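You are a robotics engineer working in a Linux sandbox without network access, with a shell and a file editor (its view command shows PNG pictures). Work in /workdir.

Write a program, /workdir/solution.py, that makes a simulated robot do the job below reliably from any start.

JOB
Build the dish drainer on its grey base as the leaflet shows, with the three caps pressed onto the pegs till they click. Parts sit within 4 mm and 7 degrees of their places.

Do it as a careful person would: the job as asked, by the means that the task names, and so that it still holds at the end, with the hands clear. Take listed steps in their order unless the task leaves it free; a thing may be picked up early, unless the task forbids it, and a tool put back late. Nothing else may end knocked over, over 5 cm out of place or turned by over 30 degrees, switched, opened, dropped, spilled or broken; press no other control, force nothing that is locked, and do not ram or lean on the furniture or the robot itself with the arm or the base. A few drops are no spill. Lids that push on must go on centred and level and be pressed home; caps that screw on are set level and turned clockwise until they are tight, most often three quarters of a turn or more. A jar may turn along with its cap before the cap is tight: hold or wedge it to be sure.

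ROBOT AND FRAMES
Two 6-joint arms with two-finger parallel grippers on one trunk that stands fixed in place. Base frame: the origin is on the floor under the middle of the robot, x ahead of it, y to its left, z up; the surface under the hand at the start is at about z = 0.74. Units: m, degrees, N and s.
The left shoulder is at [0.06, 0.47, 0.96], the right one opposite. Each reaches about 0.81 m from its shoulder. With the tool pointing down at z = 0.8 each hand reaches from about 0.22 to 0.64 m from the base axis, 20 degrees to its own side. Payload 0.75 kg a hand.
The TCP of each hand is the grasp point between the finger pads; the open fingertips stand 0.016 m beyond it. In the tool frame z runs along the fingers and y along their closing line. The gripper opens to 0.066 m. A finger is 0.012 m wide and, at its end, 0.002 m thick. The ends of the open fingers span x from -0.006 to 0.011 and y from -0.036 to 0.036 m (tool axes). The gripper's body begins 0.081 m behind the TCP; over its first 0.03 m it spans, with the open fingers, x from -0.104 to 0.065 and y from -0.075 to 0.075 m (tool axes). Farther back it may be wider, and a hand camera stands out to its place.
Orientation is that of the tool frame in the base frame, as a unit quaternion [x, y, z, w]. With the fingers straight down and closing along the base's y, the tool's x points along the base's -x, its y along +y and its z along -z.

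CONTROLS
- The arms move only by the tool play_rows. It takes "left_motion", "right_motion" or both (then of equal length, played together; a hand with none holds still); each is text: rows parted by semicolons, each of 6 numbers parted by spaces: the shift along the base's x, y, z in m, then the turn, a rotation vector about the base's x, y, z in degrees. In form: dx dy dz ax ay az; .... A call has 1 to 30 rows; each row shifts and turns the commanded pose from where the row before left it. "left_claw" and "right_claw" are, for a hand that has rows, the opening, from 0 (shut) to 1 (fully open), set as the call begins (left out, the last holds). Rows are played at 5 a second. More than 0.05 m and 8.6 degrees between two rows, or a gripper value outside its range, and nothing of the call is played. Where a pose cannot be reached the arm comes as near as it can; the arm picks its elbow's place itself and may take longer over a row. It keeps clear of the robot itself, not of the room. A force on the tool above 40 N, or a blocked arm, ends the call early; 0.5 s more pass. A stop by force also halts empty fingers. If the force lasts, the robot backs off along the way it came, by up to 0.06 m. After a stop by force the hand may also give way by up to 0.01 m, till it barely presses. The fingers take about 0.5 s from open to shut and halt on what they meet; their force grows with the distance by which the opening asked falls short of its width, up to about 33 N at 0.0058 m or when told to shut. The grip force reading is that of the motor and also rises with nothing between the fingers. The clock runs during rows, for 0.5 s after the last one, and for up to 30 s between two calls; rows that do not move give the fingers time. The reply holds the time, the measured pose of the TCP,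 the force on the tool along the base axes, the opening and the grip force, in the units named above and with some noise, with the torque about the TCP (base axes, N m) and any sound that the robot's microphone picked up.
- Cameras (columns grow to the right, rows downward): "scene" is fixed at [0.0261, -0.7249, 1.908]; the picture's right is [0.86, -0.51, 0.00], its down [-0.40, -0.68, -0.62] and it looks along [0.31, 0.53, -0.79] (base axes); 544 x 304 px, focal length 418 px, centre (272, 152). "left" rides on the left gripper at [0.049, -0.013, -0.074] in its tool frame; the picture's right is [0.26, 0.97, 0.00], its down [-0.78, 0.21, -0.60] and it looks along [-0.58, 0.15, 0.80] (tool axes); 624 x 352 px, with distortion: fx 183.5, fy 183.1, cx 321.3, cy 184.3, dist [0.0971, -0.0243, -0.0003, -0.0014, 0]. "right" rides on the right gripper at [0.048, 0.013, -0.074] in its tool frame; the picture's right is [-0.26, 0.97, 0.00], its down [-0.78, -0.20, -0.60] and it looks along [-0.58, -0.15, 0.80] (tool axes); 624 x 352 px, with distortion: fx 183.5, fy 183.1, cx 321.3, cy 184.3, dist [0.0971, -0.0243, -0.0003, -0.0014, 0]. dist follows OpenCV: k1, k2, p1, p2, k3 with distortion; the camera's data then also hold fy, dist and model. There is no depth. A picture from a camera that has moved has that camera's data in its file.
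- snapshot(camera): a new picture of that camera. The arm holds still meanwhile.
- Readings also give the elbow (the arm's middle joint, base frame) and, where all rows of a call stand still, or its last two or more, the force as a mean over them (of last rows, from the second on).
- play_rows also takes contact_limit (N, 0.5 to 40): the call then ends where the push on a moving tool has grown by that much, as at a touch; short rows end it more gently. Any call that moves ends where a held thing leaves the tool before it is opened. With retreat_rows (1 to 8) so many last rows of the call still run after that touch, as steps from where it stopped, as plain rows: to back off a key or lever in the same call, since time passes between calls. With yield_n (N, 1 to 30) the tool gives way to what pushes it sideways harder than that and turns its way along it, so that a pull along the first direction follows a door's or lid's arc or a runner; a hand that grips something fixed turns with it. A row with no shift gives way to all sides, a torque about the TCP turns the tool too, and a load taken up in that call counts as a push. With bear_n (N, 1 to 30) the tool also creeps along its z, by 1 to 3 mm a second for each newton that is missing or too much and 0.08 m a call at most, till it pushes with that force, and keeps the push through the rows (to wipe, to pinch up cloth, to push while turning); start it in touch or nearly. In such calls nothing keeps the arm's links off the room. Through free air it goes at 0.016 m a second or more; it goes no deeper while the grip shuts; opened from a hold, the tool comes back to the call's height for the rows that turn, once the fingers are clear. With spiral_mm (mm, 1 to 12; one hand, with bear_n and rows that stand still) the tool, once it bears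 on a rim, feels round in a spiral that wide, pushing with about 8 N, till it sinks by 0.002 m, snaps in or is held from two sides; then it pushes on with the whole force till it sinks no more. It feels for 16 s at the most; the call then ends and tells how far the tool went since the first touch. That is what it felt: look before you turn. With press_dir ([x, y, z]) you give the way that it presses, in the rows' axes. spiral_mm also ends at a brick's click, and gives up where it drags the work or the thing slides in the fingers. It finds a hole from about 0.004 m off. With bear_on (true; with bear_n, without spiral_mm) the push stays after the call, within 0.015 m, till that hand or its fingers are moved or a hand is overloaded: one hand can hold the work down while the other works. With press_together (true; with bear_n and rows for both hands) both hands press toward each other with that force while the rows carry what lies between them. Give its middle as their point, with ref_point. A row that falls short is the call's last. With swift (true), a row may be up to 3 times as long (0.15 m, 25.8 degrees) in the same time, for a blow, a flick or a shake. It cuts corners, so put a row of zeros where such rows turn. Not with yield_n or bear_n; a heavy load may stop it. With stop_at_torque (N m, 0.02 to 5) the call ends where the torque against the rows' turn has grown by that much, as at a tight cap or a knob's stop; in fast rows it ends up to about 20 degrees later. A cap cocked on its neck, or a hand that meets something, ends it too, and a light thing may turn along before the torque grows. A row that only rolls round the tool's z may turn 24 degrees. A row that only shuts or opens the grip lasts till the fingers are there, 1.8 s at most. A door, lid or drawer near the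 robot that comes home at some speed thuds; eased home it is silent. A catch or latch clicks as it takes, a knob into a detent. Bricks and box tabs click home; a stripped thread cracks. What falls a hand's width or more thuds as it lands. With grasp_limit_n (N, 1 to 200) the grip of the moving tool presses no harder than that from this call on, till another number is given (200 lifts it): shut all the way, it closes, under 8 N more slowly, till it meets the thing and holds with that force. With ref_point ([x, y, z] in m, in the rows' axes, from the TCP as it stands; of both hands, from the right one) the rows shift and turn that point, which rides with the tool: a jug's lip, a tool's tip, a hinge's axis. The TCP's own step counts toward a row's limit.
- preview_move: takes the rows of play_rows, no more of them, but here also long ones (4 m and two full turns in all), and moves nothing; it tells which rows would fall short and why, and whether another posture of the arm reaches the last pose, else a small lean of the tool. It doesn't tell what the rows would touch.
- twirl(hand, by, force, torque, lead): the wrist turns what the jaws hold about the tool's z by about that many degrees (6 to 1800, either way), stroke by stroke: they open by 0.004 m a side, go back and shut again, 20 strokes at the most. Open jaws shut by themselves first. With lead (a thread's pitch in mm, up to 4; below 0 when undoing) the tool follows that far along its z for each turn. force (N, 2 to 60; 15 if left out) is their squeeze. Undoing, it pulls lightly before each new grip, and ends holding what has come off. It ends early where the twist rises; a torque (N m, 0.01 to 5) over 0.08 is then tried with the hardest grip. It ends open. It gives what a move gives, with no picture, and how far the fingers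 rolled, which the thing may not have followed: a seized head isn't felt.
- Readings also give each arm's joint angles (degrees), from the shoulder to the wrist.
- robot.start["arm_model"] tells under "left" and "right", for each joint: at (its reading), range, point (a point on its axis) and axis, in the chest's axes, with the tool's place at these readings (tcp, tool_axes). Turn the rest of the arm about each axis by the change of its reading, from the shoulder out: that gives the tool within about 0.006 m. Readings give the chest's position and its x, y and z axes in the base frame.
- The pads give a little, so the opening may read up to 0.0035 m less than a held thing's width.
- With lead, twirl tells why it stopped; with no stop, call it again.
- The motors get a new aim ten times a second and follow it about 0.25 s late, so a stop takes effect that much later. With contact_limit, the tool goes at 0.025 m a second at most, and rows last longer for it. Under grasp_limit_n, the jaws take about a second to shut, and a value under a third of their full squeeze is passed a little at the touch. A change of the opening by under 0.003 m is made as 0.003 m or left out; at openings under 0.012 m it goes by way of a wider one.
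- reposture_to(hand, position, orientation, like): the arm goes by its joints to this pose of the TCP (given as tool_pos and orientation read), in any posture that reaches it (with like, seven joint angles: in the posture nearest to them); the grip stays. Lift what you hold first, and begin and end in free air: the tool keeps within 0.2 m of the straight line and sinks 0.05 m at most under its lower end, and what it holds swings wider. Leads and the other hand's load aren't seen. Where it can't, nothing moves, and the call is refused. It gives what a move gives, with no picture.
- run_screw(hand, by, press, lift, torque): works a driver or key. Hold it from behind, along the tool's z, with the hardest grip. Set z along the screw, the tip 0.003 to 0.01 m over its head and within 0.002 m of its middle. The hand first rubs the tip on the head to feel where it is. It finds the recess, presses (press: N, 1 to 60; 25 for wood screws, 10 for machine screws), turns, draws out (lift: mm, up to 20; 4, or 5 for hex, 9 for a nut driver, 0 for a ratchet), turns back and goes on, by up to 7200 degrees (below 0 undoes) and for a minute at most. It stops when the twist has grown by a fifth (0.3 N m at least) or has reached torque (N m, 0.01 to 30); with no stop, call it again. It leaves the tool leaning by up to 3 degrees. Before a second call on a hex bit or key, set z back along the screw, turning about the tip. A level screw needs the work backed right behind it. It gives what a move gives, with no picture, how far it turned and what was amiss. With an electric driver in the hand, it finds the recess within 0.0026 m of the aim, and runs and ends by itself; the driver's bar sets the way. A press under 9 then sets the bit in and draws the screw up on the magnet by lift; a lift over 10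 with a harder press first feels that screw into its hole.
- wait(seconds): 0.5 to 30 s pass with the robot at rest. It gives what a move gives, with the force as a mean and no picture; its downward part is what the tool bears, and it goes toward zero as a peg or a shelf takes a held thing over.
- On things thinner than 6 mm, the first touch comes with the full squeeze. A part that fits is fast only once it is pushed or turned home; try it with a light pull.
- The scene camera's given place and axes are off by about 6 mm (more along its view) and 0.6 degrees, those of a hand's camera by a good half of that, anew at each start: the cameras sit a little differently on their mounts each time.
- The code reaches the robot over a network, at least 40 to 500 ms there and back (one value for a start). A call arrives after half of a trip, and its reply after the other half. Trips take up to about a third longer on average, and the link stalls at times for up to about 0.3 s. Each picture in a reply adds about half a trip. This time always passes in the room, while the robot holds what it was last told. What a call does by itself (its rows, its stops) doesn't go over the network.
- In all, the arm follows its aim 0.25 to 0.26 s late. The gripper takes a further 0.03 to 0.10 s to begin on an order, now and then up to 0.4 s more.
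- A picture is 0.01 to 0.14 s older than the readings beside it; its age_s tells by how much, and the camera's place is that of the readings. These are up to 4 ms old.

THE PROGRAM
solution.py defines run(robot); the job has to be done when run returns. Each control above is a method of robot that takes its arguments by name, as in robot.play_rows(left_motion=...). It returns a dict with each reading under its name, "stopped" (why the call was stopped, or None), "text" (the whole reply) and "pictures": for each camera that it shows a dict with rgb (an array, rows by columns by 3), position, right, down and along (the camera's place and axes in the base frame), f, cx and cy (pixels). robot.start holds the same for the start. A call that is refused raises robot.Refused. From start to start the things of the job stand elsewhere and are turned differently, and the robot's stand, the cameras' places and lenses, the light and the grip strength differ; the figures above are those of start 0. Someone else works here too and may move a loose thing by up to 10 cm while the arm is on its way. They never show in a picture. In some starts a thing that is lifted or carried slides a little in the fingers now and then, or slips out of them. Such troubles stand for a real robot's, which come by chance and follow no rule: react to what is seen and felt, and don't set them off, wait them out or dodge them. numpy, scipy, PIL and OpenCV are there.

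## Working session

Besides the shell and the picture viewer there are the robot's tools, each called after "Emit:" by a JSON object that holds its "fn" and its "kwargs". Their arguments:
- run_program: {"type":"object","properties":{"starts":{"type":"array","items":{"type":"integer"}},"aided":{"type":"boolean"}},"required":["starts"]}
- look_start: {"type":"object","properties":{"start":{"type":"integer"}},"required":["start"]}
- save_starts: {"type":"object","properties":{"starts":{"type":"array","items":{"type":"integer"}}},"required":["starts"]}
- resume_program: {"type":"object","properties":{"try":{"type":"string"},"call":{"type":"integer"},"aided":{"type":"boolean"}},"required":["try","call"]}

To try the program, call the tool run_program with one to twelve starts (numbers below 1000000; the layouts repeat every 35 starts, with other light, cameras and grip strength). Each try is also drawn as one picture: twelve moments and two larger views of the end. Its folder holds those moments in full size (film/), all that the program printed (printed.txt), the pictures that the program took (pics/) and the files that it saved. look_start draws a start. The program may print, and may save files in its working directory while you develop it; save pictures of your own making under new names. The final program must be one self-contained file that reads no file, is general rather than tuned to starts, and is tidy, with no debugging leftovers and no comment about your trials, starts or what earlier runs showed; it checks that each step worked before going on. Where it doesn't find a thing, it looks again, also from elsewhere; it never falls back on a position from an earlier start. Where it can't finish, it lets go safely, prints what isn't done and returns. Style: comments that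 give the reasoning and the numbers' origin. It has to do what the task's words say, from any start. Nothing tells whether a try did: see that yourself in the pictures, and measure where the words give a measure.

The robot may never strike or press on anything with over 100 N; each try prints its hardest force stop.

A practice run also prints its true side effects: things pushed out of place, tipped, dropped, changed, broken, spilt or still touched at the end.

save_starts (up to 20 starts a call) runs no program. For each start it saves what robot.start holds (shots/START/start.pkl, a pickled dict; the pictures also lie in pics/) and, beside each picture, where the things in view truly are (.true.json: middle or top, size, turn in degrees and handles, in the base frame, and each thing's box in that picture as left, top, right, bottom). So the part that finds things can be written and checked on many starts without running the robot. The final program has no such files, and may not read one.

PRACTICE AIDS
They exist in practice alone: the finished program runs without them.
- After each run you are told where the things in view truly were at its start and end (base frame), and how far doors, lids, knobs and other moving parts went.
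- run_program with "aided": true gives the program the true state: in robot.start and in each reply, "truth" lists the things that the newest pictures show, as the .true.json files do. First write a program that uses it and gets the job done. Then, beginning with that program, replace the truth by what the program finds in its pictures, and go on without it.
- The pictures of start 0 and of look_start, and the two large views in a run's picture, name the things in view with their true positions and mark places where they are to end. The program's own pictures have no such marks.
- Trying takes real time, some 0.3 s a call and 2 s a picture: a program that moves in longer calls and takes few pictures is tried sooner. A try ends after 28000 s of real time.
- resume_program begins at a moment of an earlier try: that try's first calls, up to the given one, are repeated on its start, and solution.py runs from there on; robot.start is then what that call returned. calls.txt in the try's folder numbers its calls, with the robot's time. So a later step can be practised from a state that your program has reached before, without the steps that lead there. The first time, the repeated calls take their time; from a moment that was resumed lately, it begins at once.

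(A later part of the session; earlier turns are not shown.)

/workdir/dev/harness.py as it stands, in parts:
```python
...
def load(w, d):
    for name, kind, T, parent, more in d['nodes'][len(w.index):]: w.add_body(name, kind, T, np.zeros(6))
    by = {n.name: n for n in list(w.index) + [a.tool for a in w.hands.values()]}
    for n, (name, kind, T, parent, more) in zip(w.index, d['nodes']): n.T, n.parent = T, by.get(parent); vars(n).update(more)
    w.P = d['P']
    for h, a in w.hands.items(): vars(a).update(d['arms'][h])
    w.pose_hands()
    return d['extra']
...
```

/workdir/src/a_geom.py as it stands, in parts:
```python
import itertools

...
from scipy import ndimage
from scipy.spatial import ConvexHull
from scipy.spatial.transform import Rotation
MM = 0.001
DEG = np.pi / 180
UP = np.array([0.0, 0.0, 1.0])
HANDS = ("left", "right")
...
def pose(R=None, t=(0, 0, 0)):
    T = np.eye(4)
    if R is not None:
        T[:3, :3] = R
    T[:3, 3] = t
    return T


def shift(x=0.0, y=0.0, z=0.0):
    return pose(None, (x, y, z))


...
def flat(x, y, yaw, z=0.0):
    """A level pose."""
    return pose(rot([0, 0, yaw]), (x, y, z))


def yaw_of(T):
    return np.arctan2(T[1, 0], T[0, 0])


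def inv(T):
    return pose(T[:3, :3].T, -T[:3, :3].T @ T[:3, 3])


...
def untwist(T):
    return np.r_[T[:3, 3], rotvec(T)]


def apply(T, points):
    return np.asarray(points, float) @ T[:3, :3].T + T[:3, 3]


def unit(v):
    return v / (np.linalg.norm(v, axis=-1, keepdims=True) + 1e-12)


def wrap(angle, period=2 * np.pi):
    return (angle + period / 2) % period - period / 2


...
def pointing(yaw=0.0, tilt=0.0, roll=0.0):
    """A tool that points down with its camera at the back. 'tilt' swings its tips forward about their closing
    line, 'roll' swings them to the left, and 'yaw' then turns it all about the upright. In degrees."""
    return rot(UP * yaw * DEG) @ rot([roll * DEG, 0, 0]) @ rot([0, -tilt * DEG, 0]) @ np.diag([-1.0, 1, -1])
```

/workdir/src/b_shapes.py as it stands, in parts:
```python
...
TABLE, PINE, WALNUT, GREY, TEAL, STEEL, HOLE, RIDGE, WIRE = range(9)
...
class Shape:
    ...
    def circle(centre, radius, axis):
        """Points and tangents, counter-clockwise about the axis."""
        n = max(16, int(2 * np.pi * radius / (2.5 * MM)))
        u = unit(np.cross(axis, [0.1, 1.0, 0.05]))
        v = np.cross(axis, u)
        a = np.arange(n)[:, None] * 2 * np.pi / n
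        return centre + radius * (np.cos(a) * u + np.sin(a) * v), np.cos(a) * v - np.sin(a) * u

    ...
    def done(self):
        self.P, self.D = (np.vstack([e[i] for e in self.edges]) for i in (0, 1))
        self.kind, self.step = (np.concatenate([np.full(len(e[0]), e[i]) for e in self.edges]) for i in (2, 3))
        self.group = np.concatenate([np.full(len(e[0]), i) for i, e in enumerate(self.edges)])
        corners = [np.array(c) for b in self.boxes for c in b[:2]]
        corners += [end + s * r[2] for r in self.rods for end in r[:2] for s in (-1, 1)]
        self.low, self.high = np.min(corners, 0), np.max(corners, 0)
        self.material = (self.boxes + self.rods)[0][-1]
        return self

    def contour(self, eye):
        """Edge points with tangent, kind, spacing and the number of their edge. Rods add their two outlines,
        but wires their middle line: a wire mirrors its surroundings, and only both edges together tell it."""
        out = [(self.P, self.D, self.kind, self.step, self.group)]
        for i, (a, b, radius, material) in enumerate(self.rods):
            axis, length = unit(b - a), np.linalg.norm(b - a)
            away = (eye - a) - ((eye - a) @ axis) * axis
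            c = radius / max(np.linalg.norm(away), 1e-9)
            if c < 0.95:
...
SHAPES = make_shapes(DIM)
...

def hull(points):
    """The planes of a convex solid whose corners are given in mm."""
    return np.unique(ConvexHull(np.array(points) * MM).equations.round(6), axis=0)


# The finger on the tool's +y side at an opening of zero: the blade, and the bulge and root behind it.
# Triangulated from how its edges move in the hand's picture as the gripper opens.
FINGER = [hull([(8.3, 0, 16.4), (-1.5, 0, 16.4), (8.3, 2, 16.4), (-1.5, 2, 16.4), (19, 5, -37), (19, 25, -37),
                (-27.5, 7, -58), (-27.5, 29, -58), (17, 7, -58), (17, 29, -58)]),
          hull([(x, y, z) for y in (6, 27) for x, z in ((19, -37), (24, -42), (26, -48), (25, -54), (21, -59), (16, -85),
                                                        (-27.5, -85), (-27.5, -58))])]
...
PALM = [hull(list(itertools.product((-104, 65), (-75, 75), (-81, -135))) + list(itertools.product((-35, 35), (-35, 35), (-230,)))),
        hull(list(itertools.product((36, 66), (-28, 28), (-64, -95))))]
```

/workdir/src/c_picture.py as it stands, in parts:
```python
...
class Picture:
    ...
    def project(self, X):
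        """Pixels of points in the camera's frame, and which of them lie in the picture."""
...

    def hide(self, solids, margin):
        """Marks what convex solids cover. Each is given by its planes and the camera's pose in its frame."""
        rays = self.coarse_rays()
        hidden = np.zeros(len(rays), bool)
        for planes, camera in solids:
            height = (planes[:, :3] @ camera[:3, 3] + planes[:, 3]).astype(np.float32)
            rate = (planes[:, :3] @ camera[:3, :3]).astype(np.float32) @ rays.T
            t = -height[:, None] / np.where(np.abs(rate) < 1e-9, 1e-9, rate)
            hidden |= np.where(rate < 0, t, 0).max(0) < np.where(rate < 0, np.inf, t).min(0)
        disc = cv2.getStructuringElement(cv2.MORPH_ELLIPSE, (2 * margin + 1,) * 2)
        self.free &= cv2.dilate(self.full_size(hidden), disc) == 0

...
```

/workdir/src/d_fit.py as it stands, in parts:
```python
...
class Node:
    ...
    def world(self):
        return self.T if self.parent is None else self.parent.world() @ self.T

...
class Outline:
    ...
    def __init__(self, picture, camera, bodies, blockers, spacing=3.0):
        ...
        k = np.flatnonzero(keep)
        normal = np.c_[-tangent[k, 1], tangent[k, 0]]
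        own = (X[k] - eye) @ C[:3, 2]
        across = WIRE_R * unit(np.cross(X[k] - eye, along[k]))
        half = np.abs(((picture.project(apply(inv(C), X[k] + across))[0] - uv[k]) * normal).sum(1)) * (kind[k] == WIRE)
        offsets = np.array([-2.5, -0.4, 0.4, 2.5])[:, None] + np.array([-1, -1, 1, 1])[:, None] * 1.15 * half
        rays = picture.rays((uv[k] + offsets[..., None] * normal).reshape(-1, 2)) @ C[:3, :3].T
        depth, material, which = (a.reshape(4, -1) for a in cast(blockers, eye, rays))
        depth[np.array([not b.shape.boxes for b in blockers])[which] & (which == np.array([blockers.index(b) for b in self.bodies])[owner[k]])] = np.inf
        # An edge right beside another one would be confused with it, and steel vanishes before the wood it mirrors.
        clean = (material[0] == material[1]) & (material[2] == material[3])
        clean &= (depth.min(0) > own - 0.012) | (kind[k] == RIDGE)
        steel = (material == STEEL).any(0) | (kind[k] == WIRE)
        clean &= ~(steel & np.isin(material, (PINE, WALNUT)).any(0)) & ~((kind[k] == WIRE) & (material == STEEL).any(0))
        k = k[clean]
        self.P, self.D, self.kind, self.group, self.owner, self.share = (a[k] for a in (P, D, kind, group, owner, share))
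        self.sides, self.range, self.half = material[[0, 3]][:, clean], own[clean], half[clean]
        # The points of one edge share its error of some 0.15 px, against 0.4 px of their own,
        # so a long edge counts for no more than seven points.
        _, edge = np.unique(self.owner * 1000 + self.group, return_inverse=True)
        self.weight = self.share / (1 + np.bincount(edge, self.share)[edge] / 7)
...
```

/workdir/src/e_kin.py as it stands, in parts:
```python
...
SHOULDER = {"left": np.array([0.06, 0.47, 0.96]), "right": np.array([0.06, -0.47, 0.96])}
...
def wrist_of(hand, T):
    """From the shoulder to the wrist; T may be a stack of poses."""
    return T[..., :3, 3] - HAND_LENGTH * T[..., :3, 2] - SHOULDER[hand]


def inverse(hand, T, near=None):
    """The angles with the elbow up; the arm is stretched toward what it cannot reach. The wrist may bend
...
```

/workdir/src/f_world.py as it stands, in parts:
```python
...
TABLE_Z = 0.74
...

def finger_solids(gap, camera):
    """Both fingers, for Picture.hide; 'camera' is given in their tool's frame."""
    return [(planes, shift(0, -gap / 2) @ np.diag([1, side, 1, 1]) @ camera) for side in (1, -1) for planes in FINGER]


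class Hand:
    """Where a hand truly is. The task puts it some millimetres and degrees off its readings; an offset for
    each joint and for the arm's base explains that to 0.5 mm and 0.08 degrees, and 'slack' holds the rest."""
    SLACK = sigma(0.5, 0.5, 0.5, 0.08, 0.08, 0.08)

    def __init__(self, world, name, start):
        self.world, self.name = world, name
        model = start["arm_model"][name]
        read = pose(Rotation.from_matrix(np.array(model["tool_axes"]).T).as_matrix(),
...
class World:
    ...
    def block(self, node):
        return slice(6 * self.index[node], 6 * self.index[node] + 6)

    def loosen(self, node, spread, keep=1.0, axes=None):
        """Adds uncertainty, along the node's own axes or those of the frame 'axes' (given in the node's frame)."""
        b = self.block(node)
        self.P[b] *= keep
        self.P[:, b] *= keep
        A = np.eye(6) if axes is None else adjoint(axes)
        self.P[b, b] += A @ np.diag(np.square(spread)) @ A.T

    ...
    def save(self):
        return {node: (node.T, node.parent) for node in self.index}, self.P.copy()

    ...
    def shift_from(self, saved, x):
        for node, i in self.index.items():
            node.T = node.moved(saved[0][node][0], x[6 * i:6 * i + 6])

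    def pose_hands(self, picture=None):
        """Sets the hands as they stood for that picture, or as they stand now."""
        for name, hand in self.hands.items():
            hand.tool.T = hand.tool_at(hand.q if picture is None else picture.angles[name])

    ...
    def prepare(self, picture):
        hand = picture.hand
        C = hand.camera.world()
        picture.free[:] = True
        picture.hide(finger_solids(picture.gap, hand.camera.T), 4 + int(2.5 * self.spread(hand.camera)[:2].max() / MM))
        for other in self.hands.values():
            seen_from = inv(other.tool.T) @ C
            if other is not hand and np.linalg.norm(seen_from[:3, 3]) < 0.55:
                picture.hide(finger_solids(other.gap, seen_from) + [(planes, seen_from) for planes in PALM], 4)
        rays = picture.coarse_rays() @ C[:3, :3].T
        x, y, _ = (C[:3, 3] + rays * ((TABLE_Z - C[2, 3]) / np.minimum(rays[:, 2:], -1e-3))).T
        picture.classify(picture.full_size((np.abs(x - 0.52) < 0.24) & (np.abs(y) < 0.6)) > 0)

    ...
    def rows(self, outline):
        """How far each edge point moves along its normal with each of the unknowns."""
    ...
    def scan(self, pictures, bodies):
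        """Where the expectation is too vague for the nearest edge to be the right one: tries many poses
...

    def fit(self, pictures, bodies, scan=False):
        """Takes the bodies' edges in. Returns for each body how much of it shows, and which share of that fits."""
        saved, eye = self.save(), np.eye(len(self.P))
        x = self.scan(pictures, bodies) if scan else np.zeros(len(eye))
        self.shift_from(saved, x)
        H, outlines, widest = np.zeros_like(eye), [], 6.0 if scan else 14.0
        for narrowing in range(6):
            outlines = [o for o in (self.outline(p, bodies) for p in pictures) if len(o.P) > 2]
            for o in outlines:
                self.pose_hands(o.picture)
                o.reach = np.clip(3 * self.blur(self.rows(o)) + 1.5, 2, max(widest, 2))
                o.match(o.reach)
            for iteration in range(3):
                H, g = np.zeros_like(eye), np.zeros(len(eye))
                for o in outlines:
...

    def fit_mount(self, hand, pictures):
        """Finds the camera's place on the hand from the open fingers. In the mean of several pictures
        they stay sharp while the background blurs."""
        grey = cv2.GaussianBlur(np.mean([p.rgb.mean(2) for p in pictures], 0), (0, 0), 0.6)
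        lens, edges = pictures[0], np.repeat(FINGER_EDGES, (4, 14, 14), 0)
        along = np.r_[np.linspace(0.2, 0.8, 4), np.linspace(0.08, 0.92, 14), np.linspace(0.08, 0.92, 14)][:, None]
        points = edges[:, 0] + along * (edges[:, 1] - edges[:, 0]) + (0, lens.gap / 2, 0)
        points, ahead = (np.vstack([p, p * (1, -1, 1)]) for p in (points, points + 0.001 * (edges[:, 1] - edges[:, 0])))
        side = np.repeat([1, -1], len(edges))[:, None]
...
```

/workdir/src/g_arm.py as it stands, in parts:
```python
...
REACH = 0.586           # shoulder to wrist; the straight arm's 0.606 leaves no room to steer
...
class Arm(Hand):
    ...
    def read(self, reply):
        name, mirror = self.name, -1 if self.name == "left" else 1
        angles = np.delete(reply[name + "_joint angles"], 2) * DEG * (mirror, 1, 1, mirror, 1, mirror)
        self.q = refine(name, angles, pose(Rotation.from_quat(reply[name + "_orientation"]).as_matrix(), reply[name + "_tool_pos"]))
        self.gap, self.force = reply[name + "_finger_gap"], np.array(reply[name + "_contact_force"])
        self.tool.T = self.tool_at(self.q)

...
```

View /workdir/tmp/s.png

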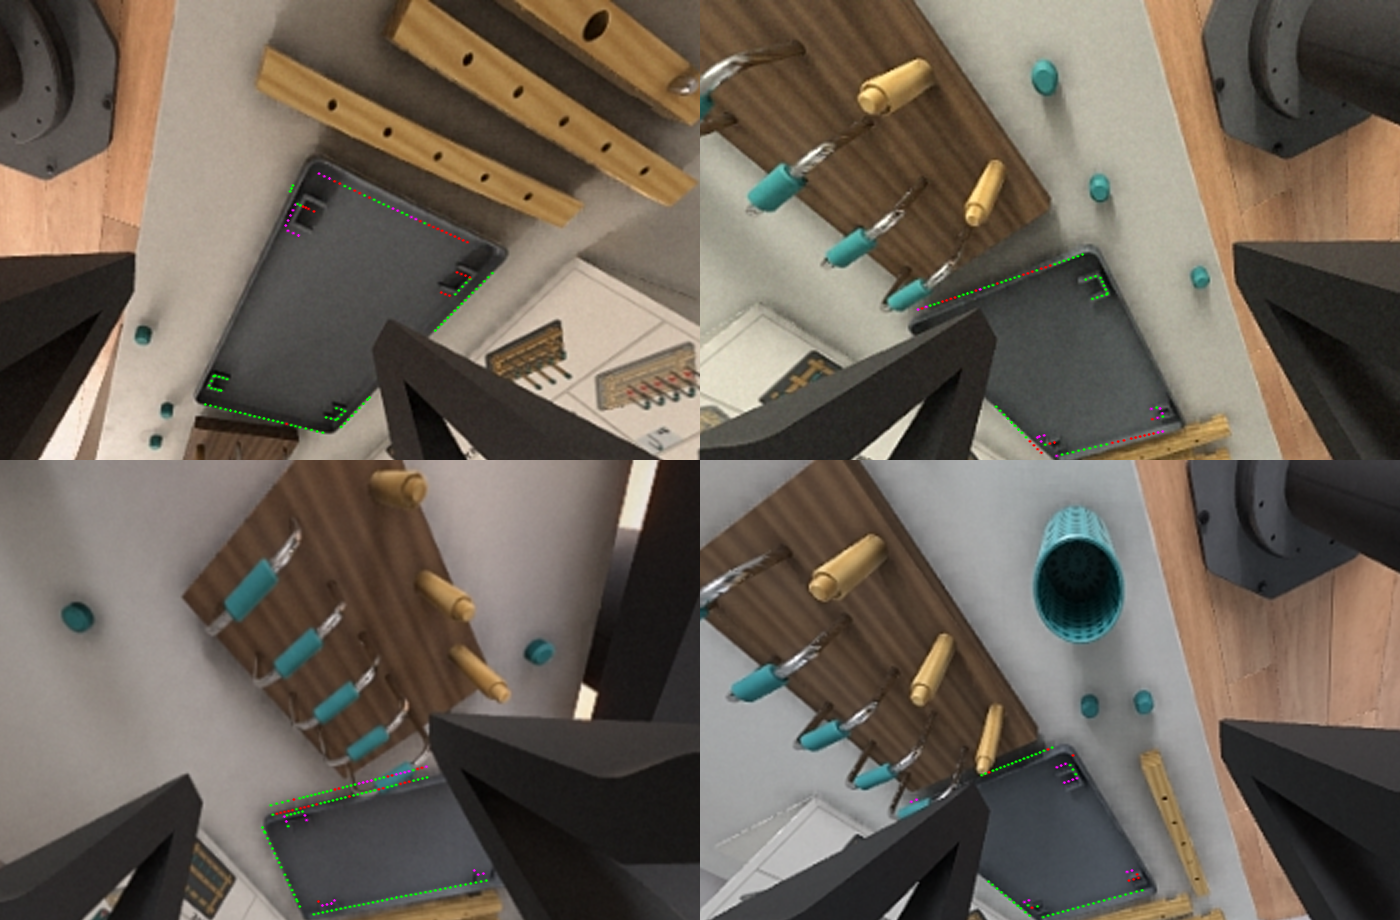

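```bash
cd /workdir; python3 - <<'EOF'
s=open('src/d_fit.py').read()
s=s.replace('''        depth[np.array([not b.shape.boxes for b in blockers])[which] & (which == np.array([blockers.index(b) for b in self.bodies])[owner[k]])] = np.inf
''','''        itself = which == np.array([blockers.index(body) for body in self.bodies])[owner[k]]
''').replace('''        clean &= (depth.min(0) > own - 0.012) | (kind[k] == RIDGE)
''','''        clean &= ((depth > own - 0.012) | itself & (material[0] != material[3])).all(0) | (kind[k] == RIDGE)
''')
open('src/d_fit.py','w').write(s)
s=open('src/b_shapes.py').read()
s=s.replace('''        self.material = (self.boxes + self.rods)[0][-1]
''','''        self.material = (self.boxes + self.rods)[0][-1]
        self.holes = np.array([e[0].mean(0) for e in self.edges if e[2] == HOLE]).reshape(-1, 3)
        # What the hand has to stay clear of, as balls: points on the boxes' edges, and the rods.
        balls = [np.c_[e[0][::2], np.zeros(len(e[0][::2]))] for e in self.edges if e[2] != HOLE and self.boxes]
        for a, b, radius, _ in self.rods:
            if radius < 0.02:
                balls.append(np.linspace(np.r_[a, radius], np.r_[b, radius], 2 + int(np.linalg.norm(b - a) / 0.006)))
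            else:
                balls += [np.c_[P, np.zeros(len(P))] for c in np.linspace(a, b, 9) for P in [self.circle(c, radius, UP)[0][::3]]]
        self.bulk = np.vstack(balls)
''')
a=s.index('def hull(points)'); b=s.index('# The finger on the tool')
s=s[:a].rstrip('\n')+'''


class Hull:
    """A convex solid whose corners are given in mm."""

    def __init__(self, corners):
        self.corners = np.array(list(corners), float) * MM
        self.planes = np.unique(ConvexHull(self.corners).equations.round(6), axis=0)


'''+s[b:].replace('hull(','Hull(')
s=s.replace('''FINGER = [Hull([(8.3, 0, 16.4), (-1.5, 0, 16.4), (8.3, 2, 16.4), (-1.5, 2, 16.4), (19, 5, -37), (19, 25, -37),
                (-27.5, 7, -58), (-27.5, 29, -58), (17, 7, -58), (17, 29, -58)]),
          Hull([(x, y, z) for y in (6, 27) for x, z in ((19, -37), (24, -42), (26, -48), (25, -54), (21, -59), (16, -85),
                                                        (-27.5, -85), (-27.5, -58))])]''','''FINGER = [[(8.3, 0, 16.4), (-1.5, 0, 16.4), (8.3, 2, 16.4), (-1.5, 2, 16.4), (19, 5, -37), (19, 25, -37),
           (-27.5, 7, -58), (-27.5, 29, -58), (17, 7, -58), (17, 29, -58)],
          [(x, y, z) for y in (6, 27) for x, z in ((19, -37), (24, -42), (26, -48), (25, -54), (21, -59), (16, -85),
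                                                   (-27.5, -85), (-27.5, -58))]]''')
s+='''

@functools.lru_cache(None)
def fingers(gap_mm):
    return [Hull((x, side * (y + gap_mm / 2), z) for x, y, z in corners) for side in (1, -1) for corners in FINGER]
'''
open('src/b_shapes.py','w').write(s)
s=open('src/a_geom.py').read()
s=s.replace('import itertools','import functools\nimport itertools').replace('from scipy.spatial import ConvexHull','from scipy.optimize import linear_sum_assignment\nfrom scipy.spatial import ConvexHull')
open('src/a_geom.py','w').write(s)
s=open('src/c_picture.py').read()
s=s.replace('''    def hide(self, solids, margin):
        """Marks what convex solids cover. Each is given by its planes and the camera's pose in its frame."""''','''    def hide(self, hulls, camera, margin):
        """Marks what the hulls cover; 'camera' is the camera's pose in their frame."""''').replace("        for planes, camera in solids:\n","        for planes in (hull.planes for hull in hulls):\n")
open('src/c_picture.py','w').write(s)
s=open('src/f_world.py').read()
a=s.index('def finger_solids'); b=s.index('class Hand')
s=s[:a]+s[b:]
s=s.replace("picture.hide(finger_solids(picture.gap, hand.camera.T), 4","picture.hide(fingers(round(picture.gap / MM)), hand.camera.T, 4")
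s=s.replace("picture.hide(finger_solids(other.gap, seen_from) + [(planes, seen_from) for planes in PALM], 4)","picture.hide(fingers(round(other.gap / MM)) + PALM, seen_from, 4)")
s=s.replace('''    def fit(self, pictures, bodies, scan=False):''','''    def fit(self, pictures, bodies, scan=False, guess=None):''')
s=s.replace('''        x = self.scan(pictures, bodies) if scan else np.zeros(len(eye))
        self.shift_from(saved, x)
        H, outlines, widest = np.zeros_like(eye), [], 6.0 if scan else 14.0
''','''        x = self.scan(pictures, bodies) if scan else np.zeros(len(eye)) if guess is None else guess
        self.shift_from(saved, x)
        H, outlines, widest = np.zeros_like(eye), [], 6.0 if scan or guess is not None else 14.0
''')
s=s.replace('''    def fit_mount(self''','''    def refit(self, pictures, before, spreads):
        """Fits everything anew to all these pictures at once, from what was known of the hands 'before' them.
        That outvotes an early mistake, which would stay in a fit picture by picture."""
        guess, n = np.zeros(len(self.P)), len(before[1])
        self.P[:] = 0
        self.P[:n, :n] = before[1]
        for node in self.index:
            if node in before[0]:
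                old = before[0][node][0]
                guess[self.block(node)], node.T = node.T - old if isinstance(node, Angles) else untwist(inv(old) @ node.T), old
            else:
                self.loosen(node, spreads(node))
        return self.fit(pictures, self.bodies, guess=guess)

    def anchor(self, picture, body, T):
        """Takes in that the picture shows the body at about T: to some 5 px, if the camera is where it is thought."""
        outline = self.outline(picture, [body])
        if len(outline.P) > 2:
            seen = picture.project(apply(inv(picture.hand.camera.world()) @ T, outline.P))[0]
            J, e = self.rows(outline), ((seen - outline.uv) * outline.normal).sum(1)
            weight = 3 / len(J) / 5 ** 2
            self.P = np.linalg.solve(np.eye(len(self.P)) + weight * self.P @ J.T @ J, self.P)
            self.shift_from(self.save(), weight * self.P @ J.T @ e)
        self.pose_hands()

    def fit_mount(self''')
open('src/f_world.py','w').write(s)
EOF
cat > src/i_plan.py <<'EOF'


# ----------------------------------------------------------------------------
# Planning: which hand takes a part how. Costs are squares of how far a hold
# is from an easy one, each in the measure at which it begins to matter.
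# ----------------------------------------------------------------------------
class Kind:
    """How a sort of part is handled. 'turns' is in how many headings it looks alike, 'entry' how deep it goes
    into its seat, and 'care' how much more than a pick its seating needs an arm that is not stretched."""

    def __init__(self, name, width, turns, entry, care, grasps):
        self.name, self.shape, self.width, self.entry, self.care = name, SHAPES[name], width * MM, entry * MM, care
        self.turns = np.array([flat(0, 0, 2 * np.pi * i / turns) for i in range(turns)])
        self.grasps, self.cost = (np.array(column) for column in zip(*grasps))


def bar_grasps(offsets, yaws=(0,)):
    """Across the bar with the tips 4 mm over its underside. Far off its middle its weight would turn it."""
    return [(flat(0, 0, yaw * DEG) @ pose(pointing(0, tilt), (x * MM, 0, 0.0228)), (x / 42) ** 2 + (tilt < 5) * 0.4)
            for yaw in yaws for x in offsets for tilt in (-15, 0, 12, 22, 31, 39)]


KINDS = {kind.name: kind for kind in (
    Kind("bearer", 20, 2, 9, 1, bar_grasps((-55, -40, -20, 0, 20, 40))),
    Kind("hoop rail", 22, 2, 15, 1, bar_grasps((-65, -45, -25, 0, 25, 45))),
    Kind("peg rail", 22, 1, 15, 1, bar_grasps((-65, -45, -25, 0, 25, 45), (0, 180))),
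    # The sleeve is round, so the hand may roll about it. The camera needs some tilt to see the near foot.
    Kind("hoop", 13, 2, 18, 2, [(pose(pointing(0, tilt, roll), (0, 0, 0.0925)), ((tilt - 15) / 25) ** 2)
                                for tilt in (-12, 0, 12, 22, 32) for roll in range(-36, 37, 9)]),
    # A low grip leaves the foot less lever against the pads; from a steep one the foot is hidden.
    Kind("peg", 14, 24, 17, 2, [(pose(pointing(0, tilt), (0, 0, z * MM)), ((tilt - 28) / 15) ** 2 + (z - 66) / 50)
                                for tilt in (12, 20, 28, 35, 42) for z in (66, 86)]),
    # A cap is lower than the fingertips are long, so it is taken by their last 13 mm.
    Kind("cap", 18, 24, 12, 1, [(pose(pointing(0, tilt), (0, 0, 0.0085)) @ shift(-0.0034, 0, -0.011), ((tilt - 18) / 25) ** 2)
                                for tilt in (0, 11, 20, 28, 36)]),
    Kind("cup", 54, 24, 15, 1, [(pose(pointing(0, tilt), (0, 0, 0.076)), ((tilt - 12) / 30) ** 2) for tilt in (0, 12, 22, 31, 39)]))}

# The leaflet's steps in their order, with the seats in the tray's frame: bearers on its floor, rails 15 mm deep
# in their notches, hoops and pegs down in their holes, caps 12 mm over the pegs' tips, the cup on its pin.
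STEPS = (("bearer", [flat(x, 0, 90 * DEG, 0.006) for x in (-0.12, 0.12)]),
         ("hoop rail", [shift(0, y, 0.017) for y in (-0.076, 0)]),
         ("peg rail", [shift(0, 0.076, 0.017)]),
         ("hoop", [flat(0.048 * i, -0.038, 90 * DEG, 0.027) for i in range(-2, 3)]),
         ("peg", [shift(x, 0.076, 0.028) for x in (-0.096, -0.036, 0.024)]),
         ("cap", [shift(x, 0.076, 0.126) for x in (-0.096, -0.036, 0.024)]),
         ("cup", [shift(0.108, 0.076, 0.045)]))


def beyond(value, limit, measure):
    return (np.maximum(value - limit, 0) / measure) ** 2


def strain(hand, T, care=1.0):
    """The cost of tool poses; infinite out of reach, near a joint's end or near the straight wrist."""
    _, _, _, roll, bend, spin = np.moveaxis(inverse(hand, T), -1, 0) / DEG
    wrist = wrist_of(hand, T)
    reach = np.maximum(np.linalg.norm(wrist, axis=-1), np.linalg.norm(wrist + 0.025 * UP, axis=-1))
    lean = np.arccos(np.clip(-T[..., 2, 2], -1, 1)) / DEG
    cost = (care * beyond(reach, 0.5, 0.045) + beyond(-reach, -0.3, 0.07) + beyond(-bend, -45, 15) + (roll / 50) ** 2
            + beyond(np.abs(spin), 90, 40) + (lean / 32) ** 2)
    possible = (reach < REACH + 0.004) & (reach > 0.17) & (bend > 18) & (bend < 118) & (np.abs(roll) < 80) & (np.abs(spin) < 155)
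    return np.where(possible, cost, np.inf)


class Obstacles:
    """Bodies, given as shapes with their poses, together with the table and the robot's own stand."""

    def __init__(self, bodies):
        self.bodies = [(shape, T) for shape, T in bodies]
        self.balls = np.vstack([np.c_[apply(T, shape.bulk[:, :3]), shape.bulk[:, 3]] for shape, T in self.bodies] or np.zeros((1, 4)))

    def clearance(self, poses, gap, load=None):
        """How near the hand comes to anything in these poses. 'load' is the hull of what it carries."""
        hulls = fingers(round(gap / MM)) + PALM + ([] if load is None else [load])
        planes, firsts = np.vstack([h.planes for h in hulls]), np.cumsum([0] + [len(h.planes) for h in hulls[:-1]])
        least, poses = 0.05, np.array(poses)
        for T in poses:
            balls = self.balls[np.linalg.norm(self.balls[:, :3] - T[:3, 3] + 0.06 * T[:3, 2], axis=1) < 0.22]
            if len(balls):
                outside = np.maximum.reduceat(apply(inv(T), balls[:, :3]) @ planes[:, :3].T + planes[:, 3], firsts, axis=1)
                least = min(least, (outside.min(1) - balls[:, 3]).min())
        # Corners against faces. Heights are known better than places, hence the 4 mm to their credit.
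        corners = np.vstack([apply(T, np.vstack([h.corners for h in hulls])) for T in poses])
        least = min(least, corners[:, 2].min() - TABLE_Z + 0.004)
        for shape, T in self.bodies:
            local = apply(inv(T), corners[corners[:, 2] < T[2, 3] + 0.06])
            for low, high, _ in shape.boxes if len(local) else ():
                least = min(least, np.maximum(low - local, local - high).max(1).min() + 0.004)
        # The stand reaches to x = 0.17 under z = 0.85, and each arm's foot is about 0.1 m in radius.
        feet = np.hypot(corners[:, 0] - SHOULDER["left"][0], np.abs(corners[:, 1]) - SHOULDER["left"][1])
        return min(least, np.maximum(corners[:, 0] - 0.16, corners[:, 2] - 0.85).min(), feet.min() - 0.11)


def pull_in(hand, T):
    """T, drawn level toward the shoulder as far as it is out of reach."""
    w = wrist_of(hand, T)
    over = np.hypot(*w[:2]) - np.sqrt(max((REACH + 0.004) ** 2 - w[2] ** 2, 0.01))
    return shift(*-unit(w[:2]) * max(over, 0)) @ T


def backed_off(hand, T, way):
    """The empty hand leaves a hold along its fingers for 25 mm, then upward."""
    return pull_in(hand, shift(0, 0, max(way - 0.025, 0)) @ T @ shift(0, 0, -min(way, 0.025)))


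def load_hull(shape, in_tool):
    box = np.array(list(itertools.product(*zip(np.maximum(shape.low, (-1, -1, 0)), np.minimum(shape.high, (1, 1, 0.11))))))
    return Hull(apply(in_tool, box) / MM)


class Site:
    """A pose of a part, and the cost of holding it there by hand, turn and grasp. Room is checked on demand."""

    def __init__(self, kind, X, obstacles=None, care=1.0, extra=0.0, grasps=None):
        self.kind, self.X, self.obstacles = kind, X, obstacles
        self.grasps = kind.grasps if grasps is None else grasps
        self.holds = X @ kind.turns[:, None] @ self.grasps
        self.cost = np.array([strain(hand, self.holds, care) for hand in HANDS]) + extra
        self.checked = np.isinf(self.cost)

    def check(self, h, turn, grasp):
        if self.checked[h, turn, grasp]:
            return True
        hand, T, kind = HANDS[h], self.holds[turn, grasp], self.kind
        room = self.obstacles.clearance([backed_off(hand, T, way) for way in (0, 0.012, 0.025, 0.05, 0.09)], kind.width + 0.008)
        if room > 0:
            lifted = [pull_in(hand, shift(0, 0, up) @ T) for up in (0.012, 0.03, 0.055, 0.085, 0.12)]
            room = min(room, self.obstacles.clearance(lifted, kind.width))
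        if room > 0 and np.linalg.norm(lifted[-1][:2, 3] - T[:2, 3]) > 0.003:
            room = min(room, self.obstacles.clearance(lifted[1:], kind.width, load_hull(kind.shape, inv(self.grasps[grasp]))) + 0.002)
        self.cost[h, turn, grasp] += beyond(-room, -0.008, 0.003) if room > 0.0015 else np.inf
        self.checked[h, turn, grasp] = True
        return False


def rough_costs(start, end):
    return start.cost.min(1) + end.cost.min(1) + start.kind.cost


def best_carry(start, end, limit=np.inf):
    """The cheapest way to carry a part between two sites: (cost, hand, grasp in the part's frame), or None."""
    while True:
        total = rough_costs(start, end)
        h, grasp = np.unravel_index(total.argmin(), total.shape)
        if total[h, grasp] >= limit:
            return None
        turns = [site.cost[h, :, grasp].argmin() for site in (start, end)]
        if all(site.check(h, turn, grasp) for site, turn in zip((start, end), turns)):
            return total[h, grasp], HANDS[h], start.kind.turns[turns[0]] @ start.grasps[grasp]
EOF
cat > tmp/p1.py <<'EOF'
from base import *
import pickle
LAY=pickle.load(open('dev/lay.pkl','rb'))
RELAY=dict(zip(KINDS,(4,4,4,7,7,4,4)))
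def evaluate(starts,T):
    out=[];tot=0
    for name,seats in STEPS:
        k=KINDS[name]; E=[Site(k,T@S,care=k.care) for S in seats]
        D=np.array([[rough_costs(a,e).min() for e in E] for a in starts[name]])
        Rl=np.array([[RELAY[name]+(a.cost.min(1)+k.cost).min()+(e.cost.min(1)+k.cost).min() for e in E] for a in starts[name]])
        C=np.minimum(np.minimum(D,Rl),60); i,j=linear_sum_assignment(C); tot+=C[i,j].sum()
        out.append(name[0]+name[-1]+':'+','.join('%.0f%s'%(C[a,b],'r' if Rl[a,b]<D[a,b] else '') for a,b in zip(i,j)))
    return tot,' '.join(out)
for s in range(35):
    B=LAY[s]; tray=[t for k,t in B if k=='tray'][0]; hold=[t for k,t in B if k=='holder'][0]
    starts={n:[Site(KINDS[n],t) for k,t in B if k==n] for n in KINDS}; starts['cap']=(starts['cap'] or [Site(KINDS['cap'],shift(.3,-.3,.74))])*3
    yaw=yaw_of(tray); yaw=wrap(yaw+np.pi/2,np.pi)-np.pi/2
    ext=np.abs(np.sin(yaw))*.1136+np.abs(np.cos(yaw))*.1625; room=.21-ext+.015
    res=[]
    for flip in (0,1):
        res.append(min((*evaluate(starts,flat(tray[0,3]-dx,tray[1,3],yaw+flip*np.pi,.74)),dx) for dx in (0,room/2,room)))
    print(s,'%.2f'%tray[0,3],'| %.0f %s dx %.2f | flip %.0f'%(*res[0],res[1][0]), res[1][1] if res[0][0]>110 else '')
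EOF
export OMP_NUM_THREADS=1; cd tmp; time python3 p1.py
```

```text
0 0.52 | 64 br:0,4 hl:0,1 pl:2 hp:5,3,1,7r,7r pg:9r,9r,9r cp:0,1,2 cp:4 dx 0.11 | flip 55 
1 0.54 | 100 br:0,9 hl:0,1 pl:7r hp:8r,8r,9r,8r,7r pg:12,7,4 cp:3,6,9r cp:1 dx 0.06 | flip 98 
2 0.40 | 33 br:5r,0 hl:0,0 pl:2 hp:1,0,0,0,3 pg:5,2,2 cp:3,3,5 cp:0 dx 0.10 | flip 33 
3 0.36 | 24 br:0,5r hl:1,0 pl:2 hp:1,1,0,0,0 pg:3,1,2 cp:2,4,1 cp:0 dx 0.10 | flip 24 
4 0.46 | 60 br:5r,1 hl:0,1 pl:3 hp:1,1,3,0,6 pg:7,3,9r cp:5,7r,7r cp:1 dx 0.11 | flip 48 
5 0.52 | 45 br:5r,1 hl:4,2 pl:6r hp:3,1,0,0,0 pg:7,3,2 cp:6r,3,2 cp:0 dx 0.10 | flip 37 
6 0.52 | 66 br:0,5r hl:1,1 pl:6r hp:5,3,2,2,8r pg:6,9r,9r cp:1,2,3 cp:2 dx 0.11 | flip 50 
7 0.56 | 77 br:1,5r hl:3,1 pl:10r hp:7,4,2,1,1 pg:9,5,10r cp:8r,6r,5 cp:2 dx 0.11 | flip 55 
8 0.45 | 79 br:3,0 hl:0,2 pl:1 hp:6,2,4,3,8r pg:9r,9r,9r cp:6r,6r,6r cp:4 dx 0.05 | flip 70 
9 0.43 | 40 br:1,5r hl:1,0 pl:3 hp:1,1,0,0,3 pg:7,3,2 cp:3,4,6r cp:0 dx 0.11 | flip 34 
10 0.57 | 89 br:5r,0 hl:2,0 pl:6 hp:5,7,3,2,8r pg:9,9r,10r cp:7r,7,7r cp:4 dx 0.11 | flip 67 
11 0.41 | 65 br:2,0 hl:2,0 pl:1 hp:2,2,3,4,1 pg:8,6,9r cp:7r,7r,7r cp:4r dx 0.06 | flip 52 
12 0.39 | 27 br:0,5r hl:1,1 pl:3 hp:1,0,0,0,0 pg:2,2,2 cp:3,2,4 cp:0 dx 0.10 | flip 28 
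13 0.40 | 37 br:0,5r hl:1,1 pl:4 hp:0,1,0,0,3 pg:5,2,2 cp:2,3,5 cp:1 dx 0.09 | flip 34 
14 0.42 | 65 br:0,5 hl:2,1 pl:0 hp:1,2,2,4,1 pg:8,9r,9r cp:5r,5r,5r cp:5r dx 0.04 | flip 53 
15 0.50 | 82 br:0,2 hl:0,0 pl:1 hp:9,5,3,8r,8r pg:9r,9r,9r cp:5r,5r,5r cp:5 dx 0.10 | flip 74 
16 0.44 | 34 br:1,5r hl:2,1 pl:4 hp:2,1,0,0,0 pg:6,3,2 cp:2,1,5r cp:0 dx 0.11 | flip 28 
17 0.40 | 57 br:1,0 hl:1,1 pl:1 hp:8r,7r,4,5,7r pg:3,5,2 cp:2,3,5 cp:1 dx 0.05 | flip 64 
18 0.55 | 147 br:60,1 hl:5,6r pl:2 hp:7,9,2,3,4 pg:7,9r,9r cp:4r,5r,6r cp:9r dx 0.05 | flip 142 br:60,1 hl:5,2 pl:6r hp:5,7,9,12r,15r pg:6,3,2 cp:2,3,6 cp:0
19 0.57 | 77 br:5r,1 hl:1,4 pl:9r hp:7,3,2,1,0 pg:9,5,11r cp:4,6r,7 cp:2 dx 0.10 | flip 59 
20 0.43 | 45 br:0,4 hl:0,1 pl:2 hp:3,1,1,0,7 pg:7,3,9r cp:1,1,1 cp:1 dx 0.10 | flip 41 
21 0.51 | 53 br:0,5r hl:2,1 pl:5 hp:4,2,1,1,0 pg:3,6,9r cp:6,5r,3 cp:1 dx 0.11 | flip 44 
22 0.41 | 28 br:0,5r hl:1,2 pl:5r hp:1,0,0,0,0 pg:2,2,2 cp:2,2,3 cp:0 dx 0.11 | flip 28 
23 0.62 | 121 br:1,7r hl:2,0 pl:9 hp:7,8,10r,9r,9r pg:9r,10r,12r cp:6r,6r,8r cp:9 dx 0.11 | flip 105 br:1,7r hl:2,7 pl:2 hp:10,13,10r,11r,9r pg:6,9r,3 cp:2,5r,5 cp:4r
24 0.54 | 52 br:5r,1 hl:4,2 pl:7r hp:3,1,1,0,0 pg:8,4,2 cp:3,5,7r cp:1 dx 0.11 | flip 41 
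25 0.56 | 83 br:0,4 hl:0,1 pl:2 hp:6,7,9r,8r,8r pg:9r,9r,9r cp:0,1,2 cp:7r dx 0.10 | flip 79 
26 0.42 | 55 br:2,1 hl:0,2 pl:0 hp:1,2,4,3,1 pg:6,8,9r cp:3,4,4 cp:4r dx 0.05 | flip 46 
27 0.44 | 59 br:1,1 hl:1,1 pl:2 hp:4,1,7,7r,7r pg:5,9r,9r cp:0,0,0 cp:4 dx 0.11 | flip 51 
28 0.41 | 43 br:1,6 hl:1,5r pl:0 hp:1,0,1,1,0 pg:3,4,2 cp:3,4,5 cp:5r dx 0.05 | flip 34 
29 0.43 | 51 br:3,1 hl:0,1 pl:1 hp:4,1,1,0,7 pg:7,3,9r cp:3,5r,5r cp:1 dx 0.11 | flip 40 
30 0.54 | 86 br:0,4 hl:0,1 pl:2 hp:11,7,10r,4,9r pg:9r,9r,9r cp:0,1,2 cp:7r dx 0.10 | flip 81 
31 0.53 | 64 br:1,8r hl:2,1 pl:7r hp:3,5,1,1,1 pg:6,3,9r cp:6r,4,6 cp:1 dx 0.11 | flip 50 
32 0.37 | 50 br:1,1 hl:1,1 pl:1 hp:3,2,2,4,3 pg:4,9r,9r cp:1,2,2 cp:4r dx 0.05 | flip 46 
33 0.60 | 107 br:1,5r hl:1,3 pl:10r hp:5,3,2,8r,8r pg:11,10r,11r cp:6r,7r,9 cp:7 dx 0.11 | flip 86 
34 0.44 | 53 br:1,4 hl:0,1 pl:2 hp:2,1,7r,0,4 pg:7,3,9r cp:5r,5r,3 cp:1 dx 0.10 | flip 40 
real	0m2.441s
user	0m2.228s
sys	0m0.104s
```

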